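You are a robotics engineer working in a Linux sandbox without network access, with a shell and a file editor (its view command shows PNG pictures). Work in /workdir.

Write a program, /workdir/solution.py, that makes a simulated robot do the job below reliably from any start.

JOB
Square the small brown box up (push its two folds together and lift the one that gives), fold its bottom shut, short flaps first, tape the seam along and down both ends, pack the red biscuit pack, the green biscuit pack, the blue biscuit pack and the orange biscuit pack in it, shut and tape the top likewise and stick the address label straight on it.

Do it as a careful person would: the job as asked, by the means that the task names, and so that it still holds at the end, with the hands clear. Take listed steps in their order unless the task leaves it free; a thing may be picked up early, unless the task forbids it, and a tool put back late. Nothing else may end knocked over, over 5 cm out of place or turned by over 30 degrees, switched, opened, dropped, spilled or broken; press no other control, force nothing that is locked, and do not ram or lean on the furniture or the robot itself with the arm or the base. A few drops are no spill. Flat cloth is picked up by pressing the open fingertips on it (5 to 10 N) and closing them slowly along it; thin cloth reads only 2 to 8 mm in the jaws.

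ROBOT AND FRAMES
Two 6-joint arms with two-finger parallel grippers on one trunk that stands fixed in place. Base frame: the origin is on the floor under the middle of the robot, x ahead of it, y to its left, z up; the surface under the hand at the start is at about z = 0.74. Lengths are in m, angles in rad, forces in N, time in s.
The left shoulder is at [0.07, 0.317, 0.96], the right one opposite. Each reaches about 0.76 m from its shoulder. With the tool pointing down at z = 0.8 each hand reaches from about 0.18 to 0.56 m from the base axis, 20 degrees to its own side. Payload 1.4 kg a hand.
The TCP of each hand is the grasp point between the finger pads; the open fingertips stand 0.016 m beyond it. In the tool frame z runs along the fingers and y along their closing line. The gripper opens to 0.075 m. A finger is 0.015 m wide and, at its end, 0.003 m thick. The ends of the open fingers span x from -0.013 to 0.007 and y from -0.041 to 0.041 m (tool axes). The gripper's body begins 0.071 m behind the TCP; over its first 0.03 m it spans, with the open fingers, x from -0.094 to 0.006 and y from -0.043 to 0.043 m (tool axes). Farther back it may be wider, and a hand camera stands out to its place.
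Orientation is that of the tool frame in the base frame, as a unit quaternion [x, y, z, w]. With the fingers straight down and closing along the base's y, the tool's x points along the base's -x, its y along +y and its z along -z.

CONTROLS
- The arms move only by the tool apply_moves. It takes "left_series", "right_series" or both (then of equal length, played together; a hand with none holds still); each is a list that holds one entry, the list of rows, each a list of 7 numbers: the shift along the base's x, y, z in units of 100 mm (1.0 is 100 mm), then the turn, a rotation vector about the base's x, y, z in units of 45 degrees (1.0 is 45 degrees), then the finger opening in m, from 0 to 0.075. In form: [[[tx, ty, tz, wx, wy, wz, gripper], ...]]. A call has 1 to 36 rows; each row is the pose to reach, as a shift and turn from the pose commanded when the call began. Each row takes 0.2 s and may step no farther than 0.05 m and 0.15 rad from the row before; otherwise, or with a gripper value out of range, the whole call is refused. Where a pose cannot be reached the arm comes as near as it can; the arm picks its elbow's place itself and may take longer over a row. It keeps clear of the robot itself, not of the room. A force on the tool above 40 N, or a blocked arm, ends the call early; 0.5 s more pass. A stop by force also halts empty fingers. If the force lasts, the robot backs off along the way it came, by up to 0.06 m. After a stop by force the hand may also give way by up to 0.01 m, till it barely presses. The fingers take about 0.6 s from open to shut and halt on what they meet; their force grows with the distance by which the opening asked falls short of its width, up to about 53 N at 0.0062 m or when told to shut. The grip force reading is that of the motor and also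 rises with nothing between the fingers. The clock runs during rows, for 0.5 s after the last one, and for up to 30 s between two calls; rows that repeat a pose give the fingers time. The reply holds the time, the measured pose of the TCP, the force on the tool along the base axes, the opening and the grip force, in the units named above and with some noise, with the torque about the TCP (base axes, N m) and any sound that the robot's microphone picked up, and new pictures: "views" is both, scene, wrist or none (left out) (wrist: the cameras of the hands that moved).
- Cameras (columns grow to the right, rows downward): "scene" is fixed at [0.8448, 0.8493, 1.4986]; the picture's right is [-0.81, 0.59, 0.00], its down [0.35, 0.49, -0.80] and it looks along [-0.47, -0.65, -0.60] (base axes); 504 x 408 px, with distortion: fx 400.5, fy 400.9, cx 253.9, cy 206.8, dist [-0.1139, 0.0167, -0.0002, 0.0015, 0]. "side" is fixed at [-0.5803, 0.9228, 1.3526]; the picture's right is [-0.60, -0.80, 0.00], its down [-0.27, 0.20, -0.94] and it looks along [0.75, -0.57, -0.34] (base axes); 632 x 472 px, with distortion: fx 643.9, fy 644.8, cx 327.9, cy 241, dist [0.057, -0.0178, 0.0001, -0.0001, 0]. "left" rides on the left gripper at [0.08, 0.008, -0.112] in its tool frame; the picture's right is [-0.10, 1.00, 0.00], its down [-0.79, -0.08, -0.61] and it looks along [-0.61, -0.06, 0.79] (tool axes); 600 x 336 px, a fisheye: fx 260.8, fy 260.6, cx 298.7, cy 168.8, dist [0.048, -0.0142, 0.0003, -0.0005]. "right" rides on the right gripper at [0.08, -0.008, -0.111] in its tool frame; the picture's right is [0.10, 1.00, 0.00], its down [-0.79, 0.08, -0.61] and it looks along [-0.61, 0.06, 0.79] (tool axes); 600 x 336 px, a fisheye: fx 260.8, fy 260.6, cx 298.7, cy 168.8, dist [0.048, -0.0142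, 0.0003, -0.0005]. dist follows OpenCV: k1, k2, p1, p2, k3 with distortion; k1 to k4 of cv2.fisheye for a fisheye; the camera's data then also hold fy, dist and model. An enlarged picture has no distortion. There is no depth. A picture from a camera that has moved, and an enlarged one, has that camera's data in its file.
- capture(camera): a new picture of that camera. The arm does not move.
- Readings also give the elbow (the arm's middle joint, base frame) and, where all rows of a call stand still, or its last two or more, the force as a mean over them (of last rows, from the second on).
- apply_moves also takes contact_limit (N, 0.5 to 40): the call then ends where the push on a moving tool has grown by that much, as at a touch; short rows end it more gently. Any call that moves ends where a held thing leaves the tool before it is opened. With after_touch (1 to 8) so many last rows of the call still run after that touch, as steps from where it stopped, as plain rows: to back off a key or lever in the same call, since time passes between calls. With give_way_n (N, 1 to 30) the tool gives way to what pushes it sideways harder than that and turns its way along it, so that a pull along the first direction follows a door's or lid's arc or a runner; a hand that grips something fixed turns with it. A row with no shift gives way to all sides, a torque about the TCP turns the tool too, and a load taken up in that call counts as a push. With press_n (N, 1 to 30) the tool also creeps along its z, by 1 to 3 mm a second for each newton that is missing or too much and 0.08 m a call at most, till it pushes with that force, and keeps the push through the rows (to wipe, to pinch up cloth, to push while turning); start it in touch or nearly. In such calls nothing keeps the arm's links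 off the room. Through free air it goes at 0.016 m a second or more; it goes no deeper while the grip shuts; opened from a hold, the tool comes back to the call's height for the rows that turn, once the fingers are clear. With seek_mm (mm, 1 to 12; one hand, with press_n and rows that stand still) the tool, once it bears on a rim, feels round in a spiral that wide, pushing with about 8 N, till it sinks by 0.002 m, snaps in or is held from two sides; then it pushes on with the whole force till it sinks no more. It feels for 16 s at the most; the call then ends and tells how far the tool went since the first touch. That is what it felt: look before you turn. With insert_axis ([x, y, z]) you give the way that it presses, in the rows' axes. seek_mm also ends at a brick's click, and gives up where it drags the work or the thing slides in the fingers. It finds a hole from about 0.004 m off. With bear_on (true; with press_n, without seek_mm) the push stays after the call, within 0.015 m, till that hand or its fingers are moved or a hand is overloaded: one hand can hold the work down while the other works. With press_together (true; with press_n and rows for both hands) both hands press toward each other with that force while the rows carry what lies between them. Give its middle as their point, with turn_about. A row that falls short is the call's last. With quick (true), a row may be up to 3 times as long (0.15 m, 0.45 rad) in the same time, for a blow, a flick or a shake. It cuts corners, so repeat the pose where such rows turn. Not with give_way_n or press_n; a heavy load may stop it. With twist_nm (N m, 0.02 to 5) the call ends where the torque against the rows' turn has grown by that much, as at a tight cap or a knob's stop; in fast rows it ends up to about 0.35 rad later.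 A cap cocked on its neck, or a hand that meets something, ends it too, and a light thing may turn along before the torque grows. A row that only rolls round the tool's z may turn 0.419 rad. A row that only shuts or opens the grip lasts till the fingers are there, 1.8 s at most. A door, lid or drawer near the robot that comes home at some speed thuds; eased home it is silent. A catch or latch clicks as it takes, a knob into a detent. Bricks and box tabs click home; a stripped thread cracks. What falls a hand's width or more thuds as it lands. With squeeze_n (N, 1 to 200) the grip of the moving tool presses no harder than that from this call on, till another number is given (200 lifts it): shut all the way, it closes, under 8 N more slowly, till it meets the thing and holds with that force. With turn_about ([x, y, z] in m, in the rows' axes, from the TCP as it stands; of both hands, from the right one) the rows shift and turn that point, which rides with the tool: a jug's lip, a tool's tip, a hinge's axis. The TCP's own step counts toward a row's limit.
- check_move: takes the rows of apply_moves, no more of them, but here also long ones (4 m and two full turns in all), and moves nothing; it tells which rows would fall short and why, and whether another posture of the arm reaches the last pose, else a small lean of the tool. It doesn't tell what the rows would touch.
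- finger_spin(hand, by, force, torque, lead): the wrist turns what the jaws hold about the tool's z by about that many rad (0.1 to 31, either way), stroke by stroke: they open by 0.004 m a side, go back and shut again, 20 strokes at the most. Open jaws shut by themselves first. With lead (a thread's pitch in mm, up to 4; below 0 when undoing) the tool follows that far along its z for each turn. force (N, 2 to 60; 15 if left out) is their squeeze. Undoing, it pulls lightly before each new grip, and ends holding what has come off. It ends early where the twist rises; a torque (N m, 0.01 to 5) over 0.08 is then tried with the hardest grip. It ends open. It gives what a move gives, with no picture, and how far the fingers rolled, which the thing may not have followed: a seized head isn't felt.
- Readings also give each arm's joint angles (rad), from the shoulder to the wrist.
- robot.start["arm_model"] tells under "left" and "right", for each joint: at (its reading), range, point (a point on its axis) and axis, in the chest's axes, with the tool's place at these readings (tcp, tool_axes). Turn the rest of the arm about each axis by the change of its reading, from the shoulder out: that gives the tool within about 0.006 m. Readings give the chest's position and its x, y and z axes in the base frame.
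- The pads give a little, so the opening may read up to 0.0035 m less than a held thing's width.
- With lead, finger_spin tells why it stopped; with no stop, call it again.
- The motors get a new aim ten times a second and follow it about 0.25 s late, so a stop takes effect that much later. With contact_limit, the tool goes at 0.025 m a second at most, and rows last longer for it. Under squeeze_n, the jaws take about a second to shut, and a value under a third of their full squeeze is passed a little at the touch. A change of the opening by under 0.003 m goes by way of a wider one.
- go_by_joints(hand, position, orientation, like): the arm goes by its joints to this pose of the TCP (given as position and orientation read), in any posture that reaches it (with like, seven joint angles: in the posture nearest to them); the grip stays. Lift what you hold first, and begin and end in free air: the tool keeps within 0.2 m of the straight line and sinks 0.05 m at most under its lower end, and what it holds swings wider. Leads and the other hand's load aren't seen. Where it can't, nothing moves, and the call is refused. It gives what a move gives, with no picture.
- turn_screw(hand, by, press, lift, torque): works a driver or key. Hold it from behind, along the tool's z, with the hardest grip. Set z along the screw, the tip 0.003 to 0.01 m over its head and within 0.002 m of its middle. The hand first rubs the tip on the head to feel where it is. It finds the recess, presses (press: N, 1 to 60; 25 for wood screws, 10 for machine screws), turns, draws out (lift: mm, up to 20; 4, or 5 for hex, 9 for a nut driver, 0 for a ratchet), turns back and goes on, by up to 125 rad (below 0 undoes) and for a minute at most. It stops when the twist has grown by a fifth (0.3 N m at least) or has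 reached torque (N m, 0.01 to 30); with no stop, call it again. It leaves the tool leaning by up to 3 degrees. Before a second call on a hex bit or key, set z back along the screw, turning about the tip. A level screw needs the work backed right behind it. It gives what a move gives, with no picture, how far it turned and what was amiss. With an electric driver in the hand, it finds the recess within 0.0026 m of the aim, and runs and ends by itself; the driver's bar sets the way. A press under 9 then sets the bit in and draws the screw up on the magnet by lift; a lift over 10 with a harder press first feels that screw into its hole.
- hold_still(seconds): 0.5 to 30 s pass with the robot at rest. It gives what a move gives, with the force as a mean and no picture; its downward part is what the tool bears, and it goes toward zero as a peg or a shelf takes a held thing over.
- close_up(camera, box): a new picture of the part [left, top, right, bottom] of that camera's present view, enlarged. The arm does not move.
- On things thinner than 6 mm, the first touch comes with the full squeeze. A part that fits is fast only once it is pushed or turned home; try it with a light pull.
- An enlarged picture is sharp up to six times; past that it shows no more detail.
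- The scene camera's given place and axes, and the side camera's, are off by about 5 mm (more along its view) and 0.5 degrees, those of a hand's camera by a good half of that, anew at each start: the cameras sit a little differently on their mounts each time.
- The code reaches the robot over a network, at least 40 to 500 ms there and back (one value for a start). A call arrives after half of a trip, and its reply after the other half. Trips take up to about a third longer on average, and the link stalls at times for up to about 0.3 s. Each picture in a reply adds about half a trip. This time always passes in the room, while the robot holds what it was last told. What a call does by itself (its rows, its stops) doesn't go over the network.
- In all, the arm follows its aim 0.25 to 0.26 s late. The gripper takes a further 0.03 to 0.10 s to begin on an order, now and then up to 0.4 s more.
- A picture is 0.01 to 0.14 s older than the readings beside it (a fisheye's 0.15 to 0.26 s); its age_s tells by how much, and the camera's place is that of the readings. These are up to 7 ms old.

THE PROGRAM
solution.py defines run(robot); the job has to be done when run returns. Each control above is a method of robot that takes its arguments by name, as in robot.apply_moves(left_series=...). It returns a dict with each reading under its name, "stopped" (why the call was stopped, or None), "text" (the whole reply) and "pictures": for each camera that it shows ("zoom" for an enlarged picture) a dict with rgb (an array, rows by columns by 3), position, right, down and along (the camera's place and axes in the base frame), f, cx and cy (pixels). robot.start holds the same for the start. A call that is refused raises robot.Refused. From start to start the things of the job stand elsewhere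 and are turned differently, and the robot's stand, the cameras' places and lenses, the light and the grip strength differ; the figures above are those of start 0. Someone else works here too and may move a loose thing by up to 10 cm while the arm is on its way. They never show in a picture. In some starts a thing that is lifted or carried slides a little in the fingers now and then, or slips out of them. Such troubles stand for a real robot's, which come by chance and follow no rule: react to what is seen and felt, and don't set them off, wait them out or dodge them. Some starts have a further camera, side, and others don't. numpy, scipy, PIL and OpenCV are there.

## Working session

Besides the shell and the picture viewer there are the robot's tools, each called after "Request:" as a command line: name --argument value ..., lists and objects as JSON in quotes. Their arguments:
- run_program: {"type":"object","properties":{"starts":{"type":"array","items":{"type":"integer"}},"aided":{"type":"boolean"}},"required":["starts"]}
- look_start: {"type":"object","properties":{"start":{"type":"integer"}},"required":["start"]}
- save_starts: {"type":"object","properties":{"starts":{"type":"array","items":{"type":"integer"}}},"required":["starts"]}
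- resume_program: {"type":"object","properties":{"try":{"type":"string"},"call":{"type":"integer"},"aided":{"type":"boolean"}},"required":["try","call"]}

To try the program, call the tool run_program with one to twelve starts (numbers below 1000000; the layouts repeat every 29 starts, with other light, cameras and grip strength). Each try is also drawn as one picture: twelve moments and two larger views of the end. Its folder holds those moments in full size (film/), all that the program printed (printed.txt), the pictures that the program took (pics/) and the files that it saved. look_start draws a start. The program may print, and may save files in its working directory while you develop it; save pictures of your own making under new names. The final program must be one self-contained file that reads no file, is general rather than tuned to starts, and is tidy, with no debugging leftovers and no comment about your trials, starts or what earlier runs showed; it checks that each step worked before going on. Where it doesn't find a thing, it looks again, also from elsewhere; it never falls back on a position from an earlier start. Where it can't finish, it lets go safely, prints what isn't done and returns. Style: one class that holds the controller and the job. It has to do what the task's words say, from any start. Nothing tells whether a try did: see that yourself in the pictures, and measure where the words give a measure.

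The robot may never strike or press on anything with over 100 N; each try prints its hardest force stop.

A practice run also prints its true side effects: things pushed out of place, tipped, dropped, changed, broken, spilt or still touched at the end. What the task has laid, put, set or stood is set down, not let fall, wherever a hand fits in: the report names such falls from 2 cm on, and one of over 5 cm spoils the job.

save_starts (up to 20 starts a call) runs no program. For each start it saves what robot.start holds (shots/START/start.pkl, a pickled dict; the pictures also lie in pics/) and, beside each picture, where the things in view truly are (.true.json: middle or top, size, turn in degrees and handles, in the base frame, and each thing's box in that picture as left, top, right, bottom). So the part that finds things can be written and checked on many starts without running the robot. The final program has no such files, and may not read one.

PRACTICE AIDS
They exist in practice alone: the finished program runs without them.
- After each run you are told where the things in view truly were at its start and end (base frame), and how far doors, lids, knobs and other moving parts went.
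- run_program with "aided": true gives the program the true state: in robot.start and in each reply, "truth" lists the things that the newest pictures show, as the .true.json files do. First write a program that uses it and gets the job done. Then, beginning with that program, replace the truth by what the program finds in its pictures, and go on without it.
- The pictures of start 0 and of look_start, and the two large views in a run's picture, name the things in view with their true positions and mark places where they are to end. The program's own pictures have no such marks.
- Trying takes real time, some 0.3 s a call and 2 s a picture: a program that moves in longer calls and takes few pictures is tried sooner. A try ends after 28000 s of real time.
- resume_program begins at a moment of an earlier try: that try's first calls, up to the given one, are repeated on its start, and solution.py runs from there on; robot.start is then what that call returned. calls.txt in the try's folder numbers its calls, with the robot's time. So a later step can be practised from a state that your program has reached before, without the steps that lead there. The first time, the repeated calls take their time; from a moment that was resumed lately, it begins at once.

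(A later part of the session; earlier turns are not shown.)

Request:
run_program --starts '[18,65,47,42,44,60,41,43,45,46,62,64]' --aided true

```text
start 18: the program ran to its end; ended at 1219 s after 643 calls; force stops 0; side effects: none; picture: runs/073_start18/film.png
truly, at the start (base frame, m): small brown box middle [0.445, 0.205, 0.742], turned -90.0 degrees; red biscuit pack middle [0.47, 0.515, 0.767], turned 104.0 degrees; small brown box inside top [0.402, 0.205, 0.818], turned -90.0 degrees; green biscuit pack middle [0.561, 0.545, 0.767], turned 107.0 degrees; blue biscuit pack middle [0.425, 0.651, 0.767], turned 110.0 degrees; orange biscuit pack middle [0.516, 0.681, 0.767], turned 113.0 degrees; address label middle [0.5, -0.335, 0.823], turned -90.0 degrees; small brown box back bottom flap middle [0.358, 0.055, 0.751], turned to 0.0 degrees (shut 90.0, open 0.0); small brown box right bottom flap middle [0.362, 0.02, 0.744], turned to -0.0 degrees (shut 90.0, open 0.0); small brown box back wall middle [0.445, 0.055, 0.751], turned to 178.0 degrees (shut 90.0, open 0.0); small brown box front bottom flap middle [0.358, 0.205, 0.742], turned to 0.0 degrees (shut 90.0, open 0.0); small brown box left bottom flap middle [0.362, 0.24, 0.748], turned to 0.0 degrees (shut 90.0, open 0.0); small brown box left wall middle [0.445, 0.24, 0.748], turned to 2.0 degrees (shut 90.0, open 0.0); small brown box back top flap middle [0.531, 0.055, 0.751], turned to 0.0 degrees (shut 90.0, open 0.0); red tape gun middle [0.454, -0.173, 0.777], turned 5.0 degrees; small brown box front top flap middle [0.531, 0.205, 0.742], turned to 0.0 degrees (shut 90.0, open 0.0)
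truly, at the end (base frame, m): small brown box middle [0.426, 0.13, 0.79], turned -5.0 degrees; red biscuit pack middle [0.364, 0.1, 0.766], turned 178.0 degrees; small brown box inside top [0.42, 0.054, 0.748], turned -5.0 degrees; green biscuit pack middle [0.477, 0.091, 0.766], turned 171.0 degrees; blue biscuit pack middle [0.359, 0.039, 0.766], turned 174.0 degrees; orange biscuit pack middle [0.468, 0.029, 0.766], turned 176.0 degrees; address label middle [0.421, 0.026, 0.84], turned -96.0 degrees; small brown box left top flap middle [0.347, 0.06, 0.834], turned to 89.9 degrees (shut 90.0, open 0.0); small brown box front top flap middle [0.423, 0.092, 0.838], turned to 90.2 degrees (shut 90.0, open 0.0); small brown box left wall middle [0.309, 0.063, 0.79], turned to 89.7 degrees (shut 90.0, open 0.0); red tape gun middle [0.45, -0.176, 0.777], turned 4.0 degrees; tape board middle [0.456, -0.256, 0.744], turned -90.0 degrees; small brown box back top flap middle [0.417, 0.015, 0.838], turned to 89.8 degrees (shut 90.0, open 0.0); small brown box left bottom flap middle [0.347, 0.06, 0.745], turned to 89.7 degrees (shut 90.0, open 0.0); small brown box back wall middle [0.413, -0.023, 0.79], turned to 90.3 degrees (shut 90.0, open 0.0); small brown box front bottom flap middle [0.423, 0.092, 0.742], turned to 90.0 degrees (shut 90.0, open 0.0)
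truly, parts that move: small brown box back bottom flap turns from 90 (shut) to 0 (open) degrees: 0 at the start, -1.8 to 90.3 on the way, 90 at the end; small brown box right bottom flap turns from 90 (shut) to 0 (open) degrees: -0 at the start, -0 to 116.9 on the way, 89.7 at the end; small brown box back wall turns from 90 (shut) to 0 (open) degrees: 178 at the start, 45 to 178 on the way, 90.3 at the end; small brown box front bottom flap turns from 90 (shut) to 0 (open) degrees: 0 at the start, -0.3 to 90.3 on the way, 90 at the end; small brown box left bottom flap turns from 90 (shut) to 0 (open) degrees: 0 at the start, 0 to 118.6 on the way, 89.7 at the end; small brown box left wall turns from 90 (shut) to 0 (open) degrees: 2 at the start, 2 to 135 on the way, 89.7 at the end; small brown box back top flap turns from 90 (shut) to 0 (open) degrees: 0 at the start, -2.1 to 90.3 on the way, 89.8 at the end; small brown box front top flap turns from 90 (shut) to 0 (open) degrees: 0 at the start, -2.7 to 90.3 on the way, 90.2 at the end

start 65: the program ran to its end; ended at 1076 s after 600 calls; force stops 0; side effects: none; picture: runs/073_start65/film.png
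truly, at the start (base frame, m): small brown box middle [0.491, 0.137, 0.742], turned -119.0 degrees; red biscuit pack middle [0.379, 0.447, 0.767], turned 50.0 degrees; small brown box inside top [0.454, 0.157, 0.818], turned -119.0 degrees; green biscuit pack middle [0.457, 0.39, 0.767], turned 53.0 degrees; blue biscuit pack middle [0.464, 0.563, 0.767], turned 56.0 degrees; orange biscuit pack middle [0.541, 0.507, 0.767], turned 59.0 degrees; address label middle [0.496, -0.378, 0.823], turned -88.0 degrees; small brown box right bottom flap middle [0.329, 0.016, 0.744], turned to -0.0 degrees (shut 90.0, open 0.0); small brown box back bottom flap middle [0.342, 0.048, 0.751], turned to 0.0 degrees (shut 90.0, open 0.0); small brown box back wall middle [0.418, 0.006, 0.751], turned to 178.0 degrees (shut 90.0, open 0.0); small brown box back top flap middle [0.493, -0.036, 0.751], turned to 0.0 degrees (shut 90.0, open 0.0); small brown box left bottom flap middle [0.436, 0.208, 0.748], turned to 0.0 degrees (shut 90.0, open 0.0); small brown box front bottom flap middle [0.416, 0.179, 0.742], turned to 0.0 degrees (shut 90.0, open 0.0); red tape gun middle [0.445, -0.217, 0.777], turned 7.0 degrees; pack board middle [0.46, 0.477, 0.744], turned -36.0 degrees; small brown box left wall middle [0.508, 0.167, 0.748], turned to 2.0 degrees (shut 90.0, open 0.0)
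truly, at the end (base frame, m): small brown box middle [0.433, 0.101, 0.79], turned -7.0 degrees; red biscuit pack middle [0.372, 0.07, 0.766], turned -2.0 degrees; small brown box inside top [0.424, 0.024, 0.748], turned -7.0 degrees; green biscuit pack middle [0.479, 0.058, 0.766], turned -13.0 degrees; blue biscuit pack middle [0.366, 0.01, 0.766], turned -8.0 degrees; orange biscuit pack middle [0.469, -0.004, 0.766], turned -7.0 degrees; address label middle [0.421, -0.003, 0.84], turned -97.0 degrees; small brown box left top flap middle [0.352, 0.034, 0.834], turned to 89.9 degrees (shut 90.0, open 0.0); small brown box front top flap middle [0.428, 0.063, 0.838], turned to 90.2 degrees (shut 90.0, open 0.0); red tape gun middle [0.442, -0.216, 0.777], turned 7.0 degrees; small brown box left wall middle [0.314, 0.038, 0.79], turned to 89.1 degrees (shut 90.0, open 0.0); tape board middle [0.449, -0.3, 0.744], turned -88.0 degrees; small brown box back wall middle [0.416, -0.052, 0.79], turned to 90.9 degrees (shut 90.0, open 0.0); small brown box back top flap middle [0.421, -0.014, 0.838], turned to 89.9 degrees (shut 90.0, open 0.0); small brown box left bottom flap middle [0.352, 0.034, 0.745], turned to 89.7 degrees (shut 90.0, open 0.0); label feeder middle [0.523, -0.377, 0.785], turned -88.0 degrees
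truly, parts that move: small brown box right bottom flap turns from 90 (shut) to 0 (open) degrees: -0 at the start, -0 to 115.8 on the way, 89.7 at the end; small brown box back bottom flap turns from 90 (shut) to 0 (open) degrees: 0 at the start, -1.4 to 90.3 on the way, 90 at the end; small brown box back wall turns from 90 (shut) to 0 (open) degrees: 178 at the start, 45 to 178 on the way, 90.9 at the end; small brown box back top flap turns from 90 (shut) to 0 (open) degrees: 0 at the start, -0.7 to 90.3 on the way, 89.9 at the end; small brown box left bottom flap turns from 90 (shut) to 0 (open) degrees: 0 at the start, 0 to 119.8 on the way, 89.7 at the end; small brown box front bottom flap turns from 90 (shut) to 0 (open) degrees: 0 at the start, -0.3 to 90.3 on the way, 90 at the end; small brown box left wall turns from 90 (shut) to 0 (open) degrees: 2 at the start, 2 to 135 on the way, 89.1 at the end; small brown box front top flap turns from 90 (shut) to 0 (open) degrees: 0 at the start, -2.6 to 90.3 on the way, 90.2 at the end

start 47: the program ran to its end; ended at 401 s after 209 calls; force stops 0; side effects: none; picture: runs/073_start47/film.png
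truly, at the start (base frame, m): small brown box middle [0.445, 0.205, 0.742], turned -90.0 degrees; red biscuit pack middle [0.47, 0.515, 0.767], turned 104.0 degrees; small brown box inside top [0.402, 0.205, 0.818], turned -90.0 degrees; green biscuit pack middle [0.561, 0.545, 0.767], turned 107.0 degrees; blue biscuit pack middle [0.425, 0.651, 0.767], turned 110.0 degrees; orange biscuit pack middle [0.516, 0.681, 0.767], turned 113.0 degrees; address label middle [0.5, -0.335, 0.823], turned -90.0 degrees; small brown box back bottom flap middle [0.358, 0.055, 0.751], turned to 0.0 degrees (shut 90.0, open 0.0); small brown box right bottom flap middle [0.362, 0.02, 0.744], turned to -0.0 degrees (shut 90.0, open 0.0); small brown box back wall middle [0.445, 0.055, 0.751], turned to 178.0 degrees (shut 90.0, open 0.0); small brown box front bottom flap middle [0.358, 0.205, 0.742], turned to 0.0 degrees (shut 90.0, open 0.0); small brown box left bottom flap middle [0.362, 0.24, 0.748], turned to 0.0 degrees (shut 90.0, open 0.0); red tape gun middle [0.454, -0.173, 0.777], turned 5.0 degrees; small brown box back top flap middle [0.531, 0.055, 0.751], turned to 0.0 degrees (shut 90.0, open 0.0); small brown box left wall middle [0.445, 0.24, 0.748], turned to 2.0 degrees (shut 90.0, open 0.0); pack board middle [0.493, 0.598, 0.744], turned 18.0 degrees
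truly, at the end (base frame, m): small brown box middle [0.184, 0.109, 0.742], turned 16.0 degrees; red biscuit pack middle [0.47, 0.515, 0.767], turned 104.0 degrees; small brown box inside top [0.195, 0.068, 0.818], turned 16.0 degrees; green biscuit pack middle [0.561, 0.545, 0.767], turned 107.0 degrees; blue biscuit pack middle [0.425, 0.651, 0.767], turned 110.0 degrees; orange biscuit pack middle [0.516, 0.681, 0.767], turned 113.0 degrees; address label middle [0.5, -0.335, 0.823], turned -90.0 degrees; small brown box back top flap middle [0.305, 0.232, 0.751], turned to 0.5 degrees (shut 90.0, open 0.0); small brown box right top flap middle [0.34, 0.238, 0.744], turned to -0.0 degrees (shut 90.0, open 0.0); small brown box back wall middle [0.328, 0.149, 0.751], turned to 178.0 degrees (shut 90.0, open 0.0); small brown box front top flap middle [0.161, 0.192, 0.742], turned to 0.0 degrees (shut 90.0, open 0.0); small brown box left top flap middle [0.128, 0.179, 0.748], turned to 0.4 degrees (shut 90.0, open 0.0); tape board middle [0.455, -0.255, 0.744], turned -90.0 degrees; red tape gun middle [0.454, -0.173, 0.777], turned 5.0 degrees; small brown box back bottom flap middle [0.351, 0.066, 0.751], turned to 0.4 degrees (shut 90.0, open 0.0); small brown box right bottom flap middle [0.384, 0.079, 0.744], turned to 0.0 degrees (shut 90.0, open 0.0)
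truly, parts that move: small brown box back bottom flap turns from 90 (shut) to 0 (open) degrees: 0 at the start, 0 to 0.6 on the way, 0.4 at the end; small brown box right bottom flap turns from 90 (shut) to 0 (open) degrees: -0 at the start, -0.1 to 0.1 on the way, 0 at the end; small brown box back wall turns from 90 (shut) to 0 (open) degrees: 178 at the start, 178 to 178 on the way, 178 at the end; small brown box front bottom flap turns from 90 (shut) to 0 (open) degrees: 0 at the start, 0 to 0.1 on the way, -0 at the end; small brown box left bottom flap turns from 90 (shut) to 0 (open) degrees: 0 at the start, 0 to 0.4 on the way, 0.4 at the end; small brown box back top flap turns from 90 (shut) to 0 (open) degrees: 0 at the start, 0 to 0.6 on the way, 0.5 at the end; small brown box left wall turns from 90 (shut) to 0 (open) degrees: 2 at the start, 2 to 2 on the way, 2 at the end; small brown box left top flap turns from 90 (shut) to 0 (open) degrees: 0 at the start, 0 to 0.4 on the way, 0.4 at the end
FAILED RuntimeError('giving up after four tries')

start 42: the program ran to its end; ended at 1005 s after 606 calls; force stops 0; side effects: none; picture: runs/073_start42/film.png
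truly, at the start (base frame, m): small brown box middle [0.474, 0.022, 0.742], turned -159.0 degrees; red biscuit pack middle [0.37, 0.426, 0.767], turned -93.0 degrees; small brown box inside top [0.459, 0.061, 0.818], turned -159.0 degrees; green biscuit pack middle [0.274, 0.423, 0.767], turned -90.0 degrees; blue biscuit pack middle [0.375, 0.282, 0.767], turned -87.0 degrees; orange biscuit pack middle [0.279, 0.279, 0.767], turned -84.0 degrees; address label middle [0.468, -0.481, 0.823], turned -88.0 degrees; pack board middle [0.324, 0.353, 0.744], turned -178.0 degrees; red tape gun middle [0.415, -0.321, 0.777], turned 7.0 degrees; tape board middle [0.42, -0.403, 0.744], turned -88.0 degrees; small brown box back bottom flap middle [0.303, 0.049, 0.751], turned to 0.0 degrees (shut 90.0, open 0.0); label feeder middle [0.494, -0.48, 0.785], turned -88.0 degrees; small brown box front bottom flap middle [0.443, 0.102, 0.742], turned to 0.0 degrees (shut 90.0, open 0.0); small brown box left bottom flap middle [0.477, 0.111, 0.748], turned to 0.0 degrees (shut 90.0, open 0.0); small brown box right bottom flap middle [0.272, 0.032, 0.744], turned to -0.0 degrees (shut 90.0, open 0.0); small brown box back wall middle [0.334, -0.032, 0.751], turned to 178.0 degrees (shut 90.0, open 0.0)
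truly, at the end (base frame, m): small brown box middle [0.432, 0.081, 0.79], turned -7.0 degrees; red biscuit pack middle [0.372, 0.051, 0.766], turned -3.0 degrees; small brown box inside top [0.424, 0.005, 0.748], turned -7.0 degrees; green biscuit pack middle [0.479, 0.04, 0.766], turned 167.0 degrees; blue biscuit pack middle [0.369, -0.01, 0.766], turned -8.0 degrees; orange biscuit pack middle [0.472, -0.024, 0.766], turned -6.0 degrees; address label middle [0.425, -0.02, 0.84], turned -95.0 degrees; pack board middle [0.324, 0.353, 0.744], turned -178.0 degrees; red tape gun middle [0.413, -0.322, 0.777], turned 8.0 degrees; small brown box left top flap middle [0.352, 0.014, 0.834], turned to 89.9 degrees (shut 90.0, open 0.0); small brown box front top flap middle [0.428, 0.043, 0.838], turned to 90.2 degrees (shut 90.0, open 0.0); small brown box back top flap middle [0.422, -0.034, 0.838], turned to 90.0 degrees (shut 90.0, open 0.0); small brown box back wall middle [0.418, -0.072, 0.79], turned to 91.3 degrees (shut 90.0, open 0.0); small brown box left wall middle [0.314, 0.017, 0.79], turned to 88.7 degrees (shut 90.0, open 0.0); tape board middle [0.42, -0.404, 0.744], turned -88.0 degrees; small brown box left bottom flap middle [0.352, 0.014, 0.745], turned to 89.7 degrees (shut 90.0, open 0.0)
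truly, parts that move: small brown box back bottom flap turns from 90 (shut) to 0 (open) degrees: 0 at the start, -1.1 to 90.3 on the way, 90 at the end; small brown box front bottom flap turns from 90 (shut) to 0 (open) degrees: 0 at the start, -0.3 to 90.3 on the way, 90 at the end; small brown box left bottom flap turns from 90 (shut) to 0 (open) degrees: 0 at the start, 0 to 120.1 on the way, 89.7 at the end; small brown box right bottom flap turns from 90 (shut) to 0 (open) degrees: -0 at the start, -0 to 119.8 on the way, 89.7 at the end; small brown box back wall turns from 90 (shut) to 0 (open) degrees: 178 at the start, 45 to 178 on the way, 91.3 at the end; small brown box right top flap turns from 90 (shut) to 0 (open) degrees: -0 at the start, -0 to 117.1 on the way, 89.9 at the end; small brown box back top flap turns from 90 (shut) to 0 (open) degrees: 0 at the start, -1.1 to 90.3 on the way, 90 at the end; small brown box right wall turns from 90 (shut) to 0 (open) degrees: 2 at the start, 2 to 135 on the way, 88.7 at the end

start 44: the program ran to its end; ended at 1270 s after 640 calls; force stops 0; side effects: none; picture: runs/073_start44/film.png
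truly, at the start (base frame, m): small brown box middle [0.413, 0.281, 0.742], turned -5.0 degrees; red biscuit pack middle [0.358, 0.598, 0.767], turned 0.0 degrees; small brown box inside top [0.41, 0.239, 0.818], turned -5.0 degrees; green biscuit pack middle [0.366, 0.502, 0.767], turned 3.0 degrees; blue biscuit pack middle [0.501, 0.61, 0.767], turned 6.0 degrees; orange biscuit pack middle [0.51, 0.515, 0.767], turned 9.0 degrees; address label middle [0.519, -0.382, 0.823], turned -86.0 degrees; small brown box left bottom flap middle [0.371, 0.202, 0.748], turned to 0.0 degrees (shut 90.0, open 0.0); small brown box front bottom flap middle [0.406, 0.195, 0.742], turned to 0.0 degrees (shut 90.0, open 0.0); red tape gun middle [0.463, -0.223, 0.777], turned 9.0 degrees; small brown box left wall middle [0.378, 0.284, 0.748], turned to 2.0 degrees (shut 90.0, open 0.0); pack board middle [0.434, 0.556, 0.744], turned -85.0 degrees; small brown box left top flap middle [0.385, 0.366, 0.748], turned to 0.0 degrees (shut 90.0, open 0.0); small brown box back bottom flap middle [0.555, 0.183, 0.751], turned to 0.0 degrees (shut 90.0, open 0.0); small brown box front top flap middle [0.421, 0.367, 0.742], turned to 0.0 degrees (shut 90.0, open 0.0); tape board middle [0.469, -0.305, 0.744], turned -86.0 degrees
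truly, at the end (base frame, m): small brown box middle [0.446, 0.106, 0.79], turned -6.0 degrees; red biscuit pack middle [0.384, 0.076, 0.766], turned -1.0 degrees; small brown box inside top [0.438, 0.029, 0.748], turned -6.0 degrees; green biscuit pack middle [0.492, 0.065, 0.766], turned -12.0 degrees; blue biscuit pack middle [0.386, 0.014, 0.766], turned -6.0 degrees; orange biscuit pack middle [0.488, 0.0, 0.766], turned -6.0 degrees; address label middle [0.44, 0.002, 0.84], turned -98.0 degrees; small brown box left top flap middle [0.366, 0.037, 0.834], turned to 89.9 degrees (shut 90.0, open 0.0); small brown box front top flap middle [0.442, 0.068, 0.838], turned to 90.2 degrees (shut 90.0, open 0.0); red tape gun middle [0.46, -0.223, 0.777], turned 9.0 degrees; small brown box left wall middle [0.328, 0.041, 0.79], turned to 89.4 degrees (shut 90.0, open 0.0); tape board middle [0.47, -0.305, 0.744], turned -86.0 degrees; small brown box back wall middle [0.432, -0.047, 0.79], turned to 90.6 degrees (shut 90.0, open 0.0); small brown box back top flap middle [0.436, -0.009, 0.838], turned to 89.8 degrees (shut 90.0, open 0.0); small brown box left bottom flap middle [0.366, 0.037, 0.745], turned to 89.7 degrees (shut 90.0, open 0.0); label feeder middle [0.546, -0.38, 0.785], turned -86.0 degrees
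truly, parts that move: small brown box left bottom flap turns from 90 (shut) to 0 (open) degrees: 0 at the start, 0 to 119.5 on the way, 89.7 at the end; small brown box front bottom flap turns from 90 (shut) to 0 (open) degrees: 0 at the start, -0.2 to 90.3 on the way, 90 at the end; small brown box left wall turns from 90 (shut) to 0 (open) degrees: 2 at the start, 2 to 135 on the way, 89.4 at the end; small brown box left top flap turns from 90 (shut) to 0 (open) degrees: 0 at the start, 0 to 116.8 on the way, 89.9 at the end; small brown box back bottom flap turns from 90 (shut) to 0 (open) degrees: 0 at the start, -0.9 to 90.3 on the way, 90 at the end; small brown box front top flap turns from 90 (shut) to 0 (open) degrees: 0 at the start, -1.6 to 90.3 on the way, 90.2 at the end; small brown box back wall turns from 90 (shut) to 0 (open) degrees: 178 at the start, 45 to 178 on the way, 90.6 at the end; small brown box back top flap turns from 90 (shut) to 0 (open) degrees: 0 at the start, -2 to 90.3 on the way, 89.8 at the end

start 60: the program ran to its end; ended at 1203 s after 701 calls; force stops 0; side effects: none; picture: runs/073_start60/film.png
truly, at the start (base frame, m): small brown box middle [0.502, 0.15, 0.742], turned -76.0 degrees; red biscuit pack middle [0.532, 0.389, 0.767], turned 74.0 degrees; small brown box inside top [0.461, 0.14, 0.818], turned -76.0 degrees; green biscuit pack middle [0.626, 0.369, 0.767], turned 77.0 degrees; blue biscuit pack middle [0.562, 0.53, 0.767], turned 80.0 degrees; orange biscuit pack middle [0.656, 0.51, 0.767], turned 83.0 degrees; address label middle [0.549, -0.391, 0.823], turned -98.0 degrees; small brown box back bottom flap middle [0.453, -0.016, 0.751], turned to 0.0 degrees (shut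 90.0, open 0.0); small brown box front bottom flap middle [0.418, 0.129, 0.742], turned to 0.0 degrees (shut 90.0, open 0.0); small brown box left bottom flap middle [0.414, 0.164, 0.748], turned to 0.0 degrees (shut 90.0, open 0.0); small brown box back wall middle [0.537, 0.004, 0.751], turned to 178.0 degrees (shut 90.0, open 0.0); small brown box left wall middle [0.494, 0.184, 0.748], turned to 2.0 degrees (shut 90.0, open 0.0); red tape gun middle [0.524, -0.225, 0.777], turned -3.0 degrees; small brown box back top flap middle [0.621, 0.024, 0.751], turned to 0.0 degrees (shut 90.0, open 0.0); small brown box right top flap middle [0.626, -0.011, 0.744], turned to -0.0 degrees (shut 90.0, open 0.0); small brown box front top flap middle [0.586, 0.17, 0.742], turned to 0.0 degrees (shut 90.0, open 0.0)
truly, at the end (base frame, m): small brown box middle [0.448, 0.102, 0.79], turned -6.0 degrees; red biscuit pack middle [0.386, 0.071, 0.766], turned 178.0 degrees; small brown box inside top [0.44, 0.026, 0.748], turned -6.0 degrees; green biscuit pack middle [0.497, 0.063, 0.766], turned 169.0 degrees; blue biscuit pack middle [0.383, 0.011, 0.766], turned 173.0 degrees; orange biscuit pack middle [0.488, -0.001, 0.766], turned 175.0 degrees; address label middle [0.44, -0.004, 0.84], turned -96.0 degrees; small brown box left top flap middle [0.368, 0.034, 0.834], turned to 89.9 degrees (shut 90.0, open 0.0); small brown box front top flap middle [0.444, 0.064, 0.838], turned to 90.2 degrees (shut 90.0, open 0.0); small brown box left wall middle [0.33, 0.037, 0.79], turned to 89.0 degrees (shut 90.0, open 0.0); small brown box back wall middle [0.434, -0.051, 0.79], turned to 91.0 degrees (shut 90.0, open 0.0); small brown box back top flap middle [0.438, -0.013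, 0.838], turned to 89.9 degrees (shut 90.0, open 0.0); red tape gun middle [0.521, -0.228, 0.777], turned -4.0 degrees; tape board middle [0.515, -0.307, 0.744], turned -97.0 degrees; small brown box left bottom flap middle [0.368, 0.034, 0.745], turned to 89.7 degrees (shut 90.0, open 0.0); small brown box front bottom flap middle [0.444, 0.064, 0.742], turned to 90.0 degrees (shut 90.0, open 0.0)
truly, parts that move: small brown box back bottom flap turns from 90 (shut) to 0 (open) degrees: 0 at the start, -2.3 to 90.3 on the way, 90 at the end; small brown box front bottom flap turns from 90 (shut) to 0 (open) degrees: 0 at the start, -0.2 to 90.3 on the way, 90 at the end; small brown box left bottom flap turns from 90 (shut) to 0 (open) degrees: 0 at the start, 0 to 118.2 on the way, 89.7 at the end; small brown box back wall turns from 90 (shut) to 0 (open) degrees: 178 at the start, 45 to 178 on the way, 91 at the end; small brown box left wall turns from 90 (shut) to 0 (open) degrees: 2 at the start, 2 to 135 on the way, 89 at the end; small brown box back top flap turns from 90 (shut) to 0 (open) degrees: 0 at the start, -1.9 to 90.3 on the way, 89.9 at the end; small brown box right top flap turns from 90 (shut) to 0 (open) degrees: -0 at the start, -0 to 117.4 on the way, 89.9 at the end; small brown box front top flap turns from 90 (shut) to 0 (open) degrees: 0 at the start, -2.3 to 90.3 on the way, 90.2 at the end

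start 41: the program ran to its end; ended at 1155 s after 685 calls; force stops 0; side effects: none; picture: runs/073_start41/film.png
truly, at the start (base frame, m): small brown box middle [0.467, 0.11, 0.742], turned -88.0 degrees; red biscuit pack middle [0.584, 0.385, 0.767], turned 158.0 degrees; small brown box inside top [0.425, 0.109, 0.818], turned -88.0 degrees; green biscuit pack middle [0.613, 0.477, 0.767], turned 161.0 degrees; blue biscuit pack middle [0.447, 0.428, 0.767], turned 164.0 degrees; orange biscuit pack middle [0.475, 0.519, 0.767], turned 167.0 degrees; address label middle [0.569, -0.487, 0.823], turned -91.0 degrees; small brown box back bottom flap middle [0.386, -0.043, 0.751], turned to 0.0 degrees (shut 90.0, open 0.0); small brown box front bottom flap middle [0.381, 0.107, 0.742], turned to 0.0 degrees (shut 90.0, open 0.0); small brown box back wall middle [0.472, -0.04, 0.751], turned to 178.0 degrees (shut 90.0, open 0.0); small brown box left bottom flap middle [0.383, 0.142, 0.748], turned to 0.0 degrees (shut 90.0, open 0.0); small brown box left wall middle [0.466, 0.145, 0.748], turned to 2.0 degrees (shut 90.0, open 0.0); small brown box back top flap middle [0.559, -0.036, 0.751], turned to 0.0 degrees (shut 90.0, open 0.0); small brown box front top flap middle [0.553, 0.113, 0.742], turned to 0.0 degrees (shut 90.0, open 0.0); small brown box left top flap middle [0.548, 0.148, 0.748], turned to 0.0 degrees (shut 90.0, open 0.0); pack board middle [0.53, 0.452, 0.744], turned 73.0 degrees
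truly, at the end (base frame, m): small brown box middle [0.427, 0.104, 0.79], turned -5.0 degrees; red biscuit pack middle [0.366, 0.071, 0.766], turned -180.0 degrees; small brown box inside top [0.421, 0.027, 0.748], turned -5.0 degrees; green biscuit pack middle [0.481, 0.067, 0.766], turned 175.0 degrees; blue biscuit pack middle [0.366, 0.01, 0.766], turned 175.0 degrees; orange biscuit pack middle [0.475, 0.002, 0.766], turned 177.0 degrees; address label middle [0.426, 0.0, 0.84], turned -94.0 degrees; small brown box left top flap middle [0.348, 0.033, 0.834], turned to 89.9 degrees (shut 90.0, open 0.0); small brown box front top flap middle [0.424, 0.066, 0.838], turned to 90.2 degrees (shut 90.0, open 0.0); small brown box left wall middle [0.31, 0.036, 0.79], turned to 89.6 degrees (shut 90.0, open 0.0); small brown box back wall middle [0.416, -0.049, 0.79], turned to 90.4 degrees (shut 90.0, open 0.0); small brown box back top flap middle [0.419, -0.011, 0.838], turned to 89.8 degrees (shut 90.0, open 0.0); small brown box left bottom flap middle [0.348, 0.033, 0.745], turned to 89.7 degrees (shut 90.0, open 0.0); small brown box front bottom flap middle [0.424, 0.066, 0.742], turned to 90.0 degrees (shut 90.0, open 0.0); red tape gun middle [0.521, -0.323, 0.777], turned 2.0 degrees; small brown box right top flap middle [0.495, 0.021, 0.834], turned to 89.9 degrees (shut 90.0, open 0.0)
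truly, parts that move: small brown box back bottom flap turns from 90 (shut) to 0 (open) degrees: 0 at the start, -2.2 to 90.3 on the way, 90 at the end; small brown box front bottom flap turns from 90 (shut) to 0 (open) degrees: 0 at the start, -0.4 to 90.3 on the way, 90 at the end; small brown box back wall turns from 90 (shut) to 0 (open) degrees: 178 at the start, 45 to 178 on the way, 90.4 at the end; small brown box left bottom flap turns from 90 (shut) to 0 (open) degrees: 0 at the start, 0 to 120 on the way, 89.7 at the end; small brown box left wall turns from 90 (shut) to 0 (open) degrees: 2 at the start, 2 to 135 on the way, 89.6 at the end; small brown box back top flap turns from 90 (shut) to 0 (open) degrees: 0 at the start, -1.5 to 90.3 on the way, 89.8 at the end; small brown box front top flap turns from 90 (shut) to 0 (open) degrees: 0 at the start, -2.9 to 90.3 on the way, 90.2 at the end; small brown box left top flap turns from 90 (shut) to 0 (open) degrees: 0 at the start, 0 to 115.8 on the way, 89.9 at the end

start 43: the program ran to its end; ended at 1783 s after 828 calls; force stops 0; side effects: tape gun is still touched; order carton back top is still touched; order carton front top is still touched; picture: runs/073_start43/film.png
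truly, at the start (base frame, m): small brown box middle [0.489, 0.088, 0.742], turned -118.0 degrees; red biscuit pack middle [0.47, 0.387, 0.767], turned 41.0 degrees; small brown box inside top [0.452, 0.108, 0.818], turned -118.0 degrees; green biscuit pack middle [0.538, 0.319, 0.767], turned 44.0 degrees; blue biscuit pack middle [0.572, 0.489, 0.767], turned 47.0 degrees; orange biscuit pack middle [0.64, 0.421, 0.767], turned 50.0 degrees; address label middle [0.553, -0.488, 0.823], turned -97.0 degrees; small brown box back bottom flap middle [0.342, -0.003, 0.751], turned to 0.0 degrees (shut 90.0, open 0.0); small brown box right bottom flap middle [0.329, -0.036, 0.744], turned to -0.0 degrees (shut 90.0, open 0.0); small brown box back wall middle [0.418, -0.044, 0.751], turned to 178.0 degrees (shut 90.0, open 0.0); small brown box front bottom flap middle [0.413, 0.129, 0.742], turned to 0.0 degrees (shut 90.0, open 0.0); small brown box left bottom flap middle [0.433, 0.158, 0.748], turned to 0.0 degrees (shut 90.0, open 0.0); pack board middle [0.555, 0.404, 0.744], turned -45.0 degrees; small brown box back top flap middle [0.494, -0.085, 0.751], turned to 0.0 degrees (shut 90.0, open 0.0); small brown box left wall middle [0.506, 0.119, 0.748], turned to 2.0 degrees (shut 90.0, open 0.0); small brown box front top flap middle [0.565, 0.047, 0.742], turned to 0.0 degrees (shut 90.0, open 0.0)
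truly, at the end (base frame, m): small brown box middle [0.462, 0.095, 0.79], turned -28.0 degrees; red biscuit pack middle [0.4, 0.098, 0.766], turned -28.0 degrees; small brown box inside top [0.426, 0.027, 0.748], turned -28.0 degrees; green biscuit pack middle [0.49, 0.049, 0.766], turned -28.0 degrees; blue biscuit pack middle [0.376, 0.054, 0.766], turned 151.0 degrees; orange biscuit pack middle [0.455, -0.01, 0.784], turned -28.0 degrees; address label middle [0.553, -0.488, 0.823], turned -97.0 degrees; small brown box left top flap middle [0.362, 0.062, 0.834], turned to 90.1 degrees (shut 90.0, open 0.0); small brown box left wall middle [0.328, 0.08, 0.79], turned to 89.4 degrees (shut 90.0, open 0.0); small brown box front top flap middle [0.444, 0.061, 0.838], turned to 90.3 degrees (shut 90.0, open 0.0); small brown box back top flap middle [0.409, -0.007, 0.838], turned to 90.4 degrees (shut 90.0, open 0.0); red tape gun middle [0.547, -0.047, 1.007], turned -25.0 degrees; small brown box left bottom flap middle [0.362, 0.062, 0.745], turned to 89.7 degrees (shut 90.0, open 0.0); small brown box back wall middle [0.391, -0.041, 0.79], turned to 90.6 degrees (shut 90.0, open 0.0); small brown box front bottom flap middle [0.444, 0.061, 0.742], turned to 90.0 degrees (shut 90.0, open 0.0); small brown box back bottom flap middle [0.409, -0.007, 0.742], turned to 90.0 degrees (shut 90.0, open 0.0)
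truly, parts that move: small brown box back bottom flap turns from 90 (shut) to 0 (open) degrees: 0 at the start, -1.3 to 90.3 on the way, 90 at the end; small brown box right bottom flap turns from 90 (shut) to 0 (open) degrees: -0 at the start, -0 to 115 on the way, 89.7 at the end; small brown box back wall turns from 90 (shut) to 0 (open) degrees: 178 at the start, 45 to 178 on the way, 90.6 at the end; small brown box front bottom flap turns from 90 (shut) to 0 (open) degrees: 0 at the start, -0.3 to 90.3 on the way, 90 at the end; small brown box left bottom flap turns from 90 (shut) to 0 (open) degrees: 0 at the start, 0 to 118.5 on the way, 89.7 at the end; small brown box back top flap turns from 90 (shut) to 0 (open) degrees: 0 at the start, -1.4 to 90.4 on the way, 90.4 at the end; small brown box left wall turns from 90 (shut) to 0 (open) degrees: 2 at the start, 2 to 135 on the way, 89.4 at the end; small brown box front top flap turns from 90 (shut) to 0 (open) degrees: 0 at the start, -1 to 90.3 on the way, 90.3 at the end
FAILED RuntimeError('giving up after four tries')

start 45: the program ran to its end; ended at 1551 s after 1011 calls; force stops 0; side effects: none; picture: runs/073_start45/film.png
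truly, at the start (base frame, m): small brown box middle [0.413, 0.043, 0.742], turned -5.0 degrees; red biscuit pack middle [0.511, 0.414, 0.767], turned -76.0 degrees; small brown box inside top [0.409, 0.001, 0.818], turned -5.0 degrees; green biscuit pack middle [0.42, 0.383, 0.767], turned -73.0 degrees; blue biscuit pack middle [0.557, 0.278, 0.767], turned -70.0 degrees; orange biscuit pack middle [0.466, 0.247, 0.767], turned -67.0 degrees; address label middle [0.495, -0.486, 0.823], turned -88.0 degrees; pack board middle [0.489, 0.33, 0.744], turned -161.0 degrees; tape board middle [0.448, -0.407, 0.744], turned -88.0 degrees; red tape gun middle [0.444, -0.325, 0.777], turned 7.0 degrees; small brown box left top flap middle [0.385, 0.128, 0.748], turned to 0.0 degrees (shut 90.0, open 0.0); small brown box front top flap middle [0.42, 0.129, 0.742], turned to 0.0 degrees (shut 90.0, open 0.0); label feeder middle [0.521, -0.485, 0.785], turned -88.0 degrees; small brown box left wall middle [0.378, 0.046, 0.748], turned to 2.0 degrees (shut 90.0, open 0.0); small brown box back top flap middle [0.569, 0.116, 0.751], turned to 0.0 degrees (shut 90.0, open 0.0); small brown box right top flap middle [0.604, 0.11, 0.744], turned to -0.0 degrees (shut 90.0, open 0.0)
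truly, at the end (base frame, m): small brown box middle [0.449, 0.04, 0.79], turned -6.0 degrees; red biscuit pack middle [0.389, 0.009, 0.766], turned -3.0 degrees; small brown box inside top [0.441, -0.036, 0.748], turned -6.0 degrees; green biscuit pack middle [0.499, 0.0, 0.766], turned -11.0 degrees; blue biscuit pack middle [0.384, -0.05, 0.766], turned 174.0 degrees; orange biscuit pack middle [0.487, -0.064, 0.766], turned -5.0 degrees; address label middle [0.446, -0.064, 0.84], turned -95.0 degrees; small brown box back top flap middle [0.44, -0.075, 0.838], turned to 89.8 degrees (shut 90.0, open 0.0); red tape gun middle [0.444, -0.326, 0.777], turned 7.0 degrees; small brown box back wall middle [0.436, -0.113, 0.79], turned to 91.4 degrees (shut 90.0, open 0.0); small brown box left top flap middle [0.37, -0.027, 0.834], turned to 89.9 degrees (shut 90.0, open 0.0); small brown box left wall middle [0.332, -0.024, 0.79], turned to 88.6 degrees (shut 90.0, open 0.0); tape board middle [0.448, -0.407, 0.744], turned -88.0 degrees; small brown box front top flap middle [0.445, 0.002, 0.838], turned to 90.2 degrees (shut 90.0, open 0.0); pack board middle [0.505, 0.343, 0.744], turned -156.0 degrees; small brown box back bottom flap middle [0.44, -0.075, 0.742], turned to 90.0 degrees (shut 90.0, open 0.0)
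truly, parts that move: small brown box left top flap turns from 90 (shut) to 0 (open) degrees: 0 at the start, -0.6 to 113.7 on the way, 89.9 at the end; small brown box front top flap turns from 90 (shut) to 0 (open) degrees: 0 at the start, -2.6 to 90.3 on the way, 90.2 at the end; small brown box left wall turns from 90 (shut) to 0 (open) degrees: 2 at the start, 2 to 135 on the way, 88.6 at the end; small brown box back top flap turns from 90 (shut) to 0 (open) degrees: 0 at the start, -1.6 to 90.3 on the way, 89.8 at the end; small brown box right top flap turns from 90 (shut) to 0 (open) degrees: -0 at the start, -0 to 118.9 on the way, 89.9 at the end; small brown box left bottom flap turns from 90 (shut) to 0 (open) degrees: 0 at the start, 0 to 119.8 on the way, 89.7 at the end; small brown box front bottom flap turns from 90 (shut) to 0 (open) degrees: 0 at the start, -0.2 to 90.3 on the way, 90 at the end; small brown box back wall turns from 90 (shut) to 0 (open) degrees: 178 at the start, 45 to 178 on the way, 91.4 at the end

start 46: the program ran to its end; ended at 1122 s after 656 calls; force stops 0; side effects: none; picture: runs/073_start46/film.png
truly, at the start (base frame, m): small brown box middle [0.527, 0.058, 0.742], turned -97.0 degrees; red biscuit pack middle [0.591, 0.454, 0.767], turned -68.0 degrees; small brown box inside top [0.486, 0.063, 0.818], turned -97.0 degrees; green biscuit pack middle [0.505, 0.412, 0.767], turned -65.0 degrees; blue biscuit pack middle [0.654, 0.325, 0.767], turned -62.0 degrees; orange biscuit pack middle [0.568, 0.283, 0.767], turned -59.0 degrees; address label middle [0.592, -0.49, 0.823], turned -95.0 degrees; small brown box back bottom flap middle [0.423, -0.08, 0.751], turned to 0.0 degrees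 (shut 90.0, open 0.0); small brown box right bottom flap middle [0.422, -0.115, 0.744], turned to -0.0 degrees (shut 90.0, open 0.0); small brown box front bottom flap middle [0.442, 0.069, 0.742], turned to 0.0 degrees (shut 90.0, open 0.0); small brown box left bottom flap middle [0.45, 0.103, 0.748], turned to 0.0 degrees (shut 90.0, open 0.0); small brown box back wall middle [0.509, -0.091, 0.751], turned to 178.0 degrees (shut 90.0, open 0.0); small brown box left wall middle [0.532, 0.093, 0.748], turned to 2.0 degrees (shut 90.0, open 0.0); small brown box back top flap middle [0.594, -0.102, 0.751], turned to 0.0 degrees (shut 90.0, open 0.0); small brown box right top flap middle [0.586, -0.136, 0.744], turned to -0.0 degrees (shut 90.0, open 0.0); small brown box front top flap middle [0.613, 0.047, 0.742], turned to 0.0 degrees (shut 90.0, open 0.0)
truly, at the end (base frame, m): small brown box middle [0.435, 0.072, 0.79], turned -6.0 degrees; red biscuit pack middle [0.372, 0.042, 0.766], turned 177.0 degrees; small brown box inside top [0.426, -0.004, 0.748], turned -6.0 degrees; green biscuit pack middle [0.484, 0.029, 0.766], turned -9.0 degrees; blue biscuit pack middle [0.368, -0.018, 0.766], turned 173.0 degrees; orange biscuit pack middle [0.475, -0.032, 0.766], turned -6.0 degrees; address label middle [0.432, -0.034, 0.84], turned -97.0 degrees; small brown box back top flap middle [0.426, -0.043, 0.838], turned to 89.9 degrees (shut 90.0, open 0.0); small brown box back wall middle [0.421, -0.081, 0.79], turned to 91.5 degrees (shut 90.0, open 0.0); small brown box left top flap middle [0.355, 0.005, 0.834], turned to 89.9 degrees (shut 90.0, open 0.0); small brown box front top flap middle [0.431, 0.035, 0.838], turned to 90.2 degrees (shut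 90.0, open 0.0); small brown box left wall middle [0.317, 0.008, 0.79], turned to 88.5 degrees (shut 90.0, open 0.0); small brown box back bottom flap middle [0.426, -0.043, 0.742], turned to 90.0 degrees (shut 90.0, open 0.0); small brown box right top flap middle [0.501, -0.013, 0.834], turned to 89.9 degrees (shut 90.0, open 0.0); small brown box left bottom flap middle [0.355, 0.005, 0.745], turned to 89.7 degrees (shut 90.0, open 0.0); small brown box front bottom flap middle [0.431, 0.035, 0.742], turned to 90.0 degrees (shut 90.0, open 0.0)
truly, parts that move: small brown box back bottom flap turns from 90 (shut) to 0 (open) degrees: 0 at the start, -2.8 to 90.3 on the way, 90 at the end; small brown box right bottom flap turns from 90 (shut) to 0 (open) degrees: -0 at the start, -0 to 119.5 on the way, 89.7 at the end; small brown box front bottom flap turns from 90 (shut) to 0 (open) degrees: 0 at the start, -1.5 to 90.3 on the way, 90 at the end; small brown box left bottom flap turns from 90 (shut) to 0 (open) degrees: 0 at the start, 0 to 116.9 on the way, 89.7 at the end; small brown box back wall turns from 90 (shut) to 0 (open) degrees: 178 at the start, 45 to 178 on the way, 91.5 at the end; small brown box left wall turns from 90 (shut) to 0 (open) degrees: 2 at the start, 2 to 135 on the way, 88.5 at the end; small brown box back top flap turns from 90 (shut) to 0 (open) degrees: 0 at the start, -1.4 to 90.3 on the way, 89.9 at the end; small brown box right top flap turns from 90 (shut) to 0 (open) degrees: -0 at the start, -0 to 120.5 on the way, 89.9 at the end

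start 62: the program ran to its end; ended at 1303 s after 739 calls; force stops 1, the hardest at 40 N; side effects: none; picture: runs/073_start62/film.png
truly, at the start (base frame, m): small brown box middle [0.465, 0.202, 0.742], turned -98.0 degrees; red biscuit pack middle [0.399, 0.496, 0.767], turned -3.0 degrees; small brown box inside top [0.424, 0.208, 0.818], turned -98.0 degrees; green biscuit pack middle [0.401, 0.4, 0.767], turned 0.0 degrees; blue biscuit pack middle [0.543, 0.499, 0.767], turned 3.0 degrees; orange biscuit pack middle [0.545, 0.403, 0.767], turned 6.0 degrees; address label middle [0.534, -0.34, 0.823], turned -91.0 degrees; small brown box back bottom flap middle [0.358, 0.066, 0.751], turned to 0.0 degrees (shut 90.0, open 0.0); small brown box left bottom flap middle [0.389, 0.248, 0.748], turned to 0.0 degrees (shut 90.0, open 0.0); small brown box front bottom flap middle [0.38, 0.214, 0.742], turned to 0.0 degrees (shut 90.0, open 0.0); small brown box back wall middle [0.444, 0.054, 0.751], turned to 178.0 degrees (shut 90.0, open 0.0); pack board middle [0.472, 0.449, 0.744], turned -89.0 degrees; small brown box left wall middle [0.47, 0.237, 0.748], turned to 2.0 degrees (shut 90.0, open 0.0); small brown box back top flap middle [0.529, 0.041, 0.751], turned to 0.0 degrees (shut 90.0, open 0.0); small brown box left top flap middle [0.552, 0.225, 0.748], turned to 0.0 degrees (shut 90.0, open 0.0); red tape gun middle [0.492, -0.177, 0.777], turned 4.0 degrees
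truly, at the end (base frame, m): small brown box middle [0.434, 0.131, 0.79], turned -5.0 degrees; red biscuit pack middle [0.374, 0.099, 0.766], turned 0.0 degrees; small brown box inside top [0.427, 0.055, 0.748], turned -5.0 degrees; green biscuit pack middle [0.482, 0.09, 0.766], turned -10.0 degrees; blue biscuit pack middle [0.377, 0.039, 0.766], turned -5.0 degrees; orange biscuit pack middle [0.476, 0.028, 0.766], turned -5.0 degrees; address label middle [0.41, -0.402, 0.747], turned 141.0 degrees; small brown box left top flap middle [0.354, 0.061, 0.834], turned to 89.9 degrees (shut 90.0, open 0.0); small brown box left wall middle [0.316, 0.064, 0.79], turned to 89.7 degrees (shut 90.0, open 0.0); small brown box back top flap middle [0.424, 0.016, 0.838], turned to 89.7 degrees (shut 90.0, open 0.0); small brown box front top flap middle [0.43, 0.093, 0.838], turned to 90.2 degrees (shut 90.0, open 0.0); small brown box back wall middle [0.421, -0.022, 0.79], turned to 90.3 degrees (shut 90.0, open 0.0); small brown box left bottom flap middle [0.354, 0.061, 0.745], turned to 89.7 degrees (shut 90.0, open 0.0); small brown box back bottom flap middle [0.424, 0.016, 0.742], turned to 90.0 degrees (shut 90.0, open 0.0); small brown box front bottom flap middle [0.43, 0.093, 0.742], turned to 90.0 degrees (shut 90.0, open 0.0); small brown box right wall middle [0.539, 0.045, 0.79], turned to 89.7 degrees (shut 90.0, open 0.0)
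truly, parts that move: small brown box back bottom flap turns from 90 (shut) to 0 (open) degrees: 0 at the start, -2.4 to 90.3 on the way, 90 at the end; small brown box left bottom flap turns from 90 (shut) to 0 (open) degrees: 0 at the start, 0 to 118.6 on the way, 89.7 at the end; small brown box front bottom flap turns from 90 (shut) to 0 (open) degrees: 0 at the start, -0.5 to 90.3 on the way, 90 at the end; small brown box back wall turns from 90 (shut) to 0 (open) degrees: 178 at the start, 45 to 178 on the way, 90.3 at the end; small brown box left wall turns from 90 (shut) to 0 (open) degrees: 2 at the start, 2 to 135 on the way, 89.7 at the end; small brown box back top flap turns from 90 (shut) to 0 (open) degrees: 0 at the start, -2.7 to 90.3 on the way, 89.7 at the end; small brown box left top flap turns from 90 (shut) to 0 (open) degrees: 0 at the start, 0 to 118.5 on the way, 89.9 at the end; small brown box front top flap turns from 90 (shut) to 0 (open) degrees: 0 at the start, -2.3 to 90.3 on the way, 90.2 at the end
FAILED RuntimeError('giving up after four tries')

start 64: the program ran to its end; ended at 750 s after 489 calls; force stops 0; side effects: none; picture: runs/073_start64/film.png
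truly, at the start (base frame, m): small brown box middle [0.507, 0.176, 0.742], turned -73.0 degrees; red biscuit pack middle [0.533, 0.61, 0.767], turned -66.0 degrees; small brown box inside top [0.467, 0.164, 0.818], turned -73.0 degrees; green biscuit pack middle [0.449, 0.564, 0.767], turned -63.0 degrees; blue biscuit pack middle [0.602, 0.483, 0.767], turned -60.0 degrees; orange biscuit pack middle [0.517, 0.437, 0.767], turned -57.0 degrees; address label middle [0.535, -0.385, 0.823], turned -88.0 degrees; small brown box back bottom flap middle [0.469, 0.007, 0.751], turned to 0.0 degrees (shut 90.0, open 0.0); small brown box front bottom flap middle [0.425, 0.151, 0.742], turned to 0.0 degrees (shut 90.0, open 0.0); small brown box left bottom flap middle [0.418, 0.185, 0.748], turned to 0.0 degrees (shut 90.0, open 0.0); small brown box back wall middle [0.551, 0.033, 0.751], turned to 178.0 degrees (shut 90.0, open 0.0); small brown box left wall middle [0.497, 0.209, 0.748], turned to 2.0 degrees (shut 90.0, open 0.0); red tape gun middle [0.482, -0.224, 0.777], turned 7.0 degrees; pack board middle [0.525, 0.523, 0.744], turned -152.0 degrees; small brown box back top flap middle [0.634, 0.058, 0.751], turned to 0.0 degrees (shut 90.0, open 0.0); small brown box front top flap middle [0.59, 0.201, 0.742], turned to 0.0 degrees (shut 90.0, open 0.0)
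truly, at the end (base frame, m): small brown box middle [0.471, 0.026, 0.79], turned -90.0 degrees; red biscuit pack middle [0.428, 0.08, 0.766], turned -91.0 degrees; small brown box inside top [0.394, 0.026, 0.748], turned -90.0 degrees; green biscuit pack middle [0.438, -0.013, 0.796], turned -89.0 degrees; blue biscuit pack middle [0.602, 0.483, 0.767], turned -60.0 degrees; orange biscuit pack middle [0.517, 0.437, 0.767], turned -57.0 degrees; address label middle [0.535, -0.385, 0.823], turned -88.0 degrees; small brown box left top flap middle [0.394, 0.136, 0.872], turned to 1.5 degrees (shut 90.0, open 0.0); red tape gun middle [0.384, -0.289, 0.777], turned 82.0 degrees; small brown box right top flap middle [0.394, -0.087, 0.872], turned to -0.6 degrees (shut 90.0, open 0.0); small brown box back top flap middle [0.318, 0.025, 0.876], turned to 0.9 degrees (shut 90.0, open 0.0); small brown box left wall middle [0.394, 0.137, 0.79], turned to 89.4 degrees (shut 90.0, open 0.0); small brown box right wall middle [0.394, -0.087, 0.79], turned to 89.4 degrees (shut 90.0, open 0.0); small brown box back wall middle [0.317, 0.025, 0.79], turned to 90.6 degrees (shut 90.0, open 0.0); small brown box left bottom flap middle [0.394, 0.099, 0.745], turned to 89.7 degrees (shut 90.0, open 0.0); tape board middle [0.487, -0.306, 0.744], turned -88.0 degrees
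truly, parts that move: small brown box back bottom flap turns from 90 (shut) to 0 (open) degrees: 0 at the start, -1.1 to 90.3 on the way, 90 at the end; small brown box front bottom flap turns from 90 (shut) to 0 (open) degrees: 0 at the start, -0.2 to 90.3 on the way, 90 at the end; small brown box left bottom flap turns from 90 (shut) to 0 (open) degrees: 0 at the start, 0 to 118.7 on the way, 89.7 at the end; small brown box back wall turns from 90 (shut) to 0 (open) degrees: 178 at the start, 45 to 178 on the way, 90.6 at the end; small brown box left wall turns from 90 (shut) to 0 (open) degrees: 2 at the start, 2 to 135 on the way, 89.4 at the end; small brown box back top flap turns from 90 (shut) to 0 (open) degrees: 0 at the start, -2.3 to 3.3 on the way, 0.9 at the end; small brown box front top flap turns from 90 (shut) to 0 (open) degrees: 0 at the start, -1 to 5.1 on the way, 0.7 at the end; small brown box left top flap turns from 90 (shut) to 0 (open) degrees: 0 at the start, 0 to 3.7 on the way, 1.5 at the end
FAILED RuntimeError('giving up after four tries')
```

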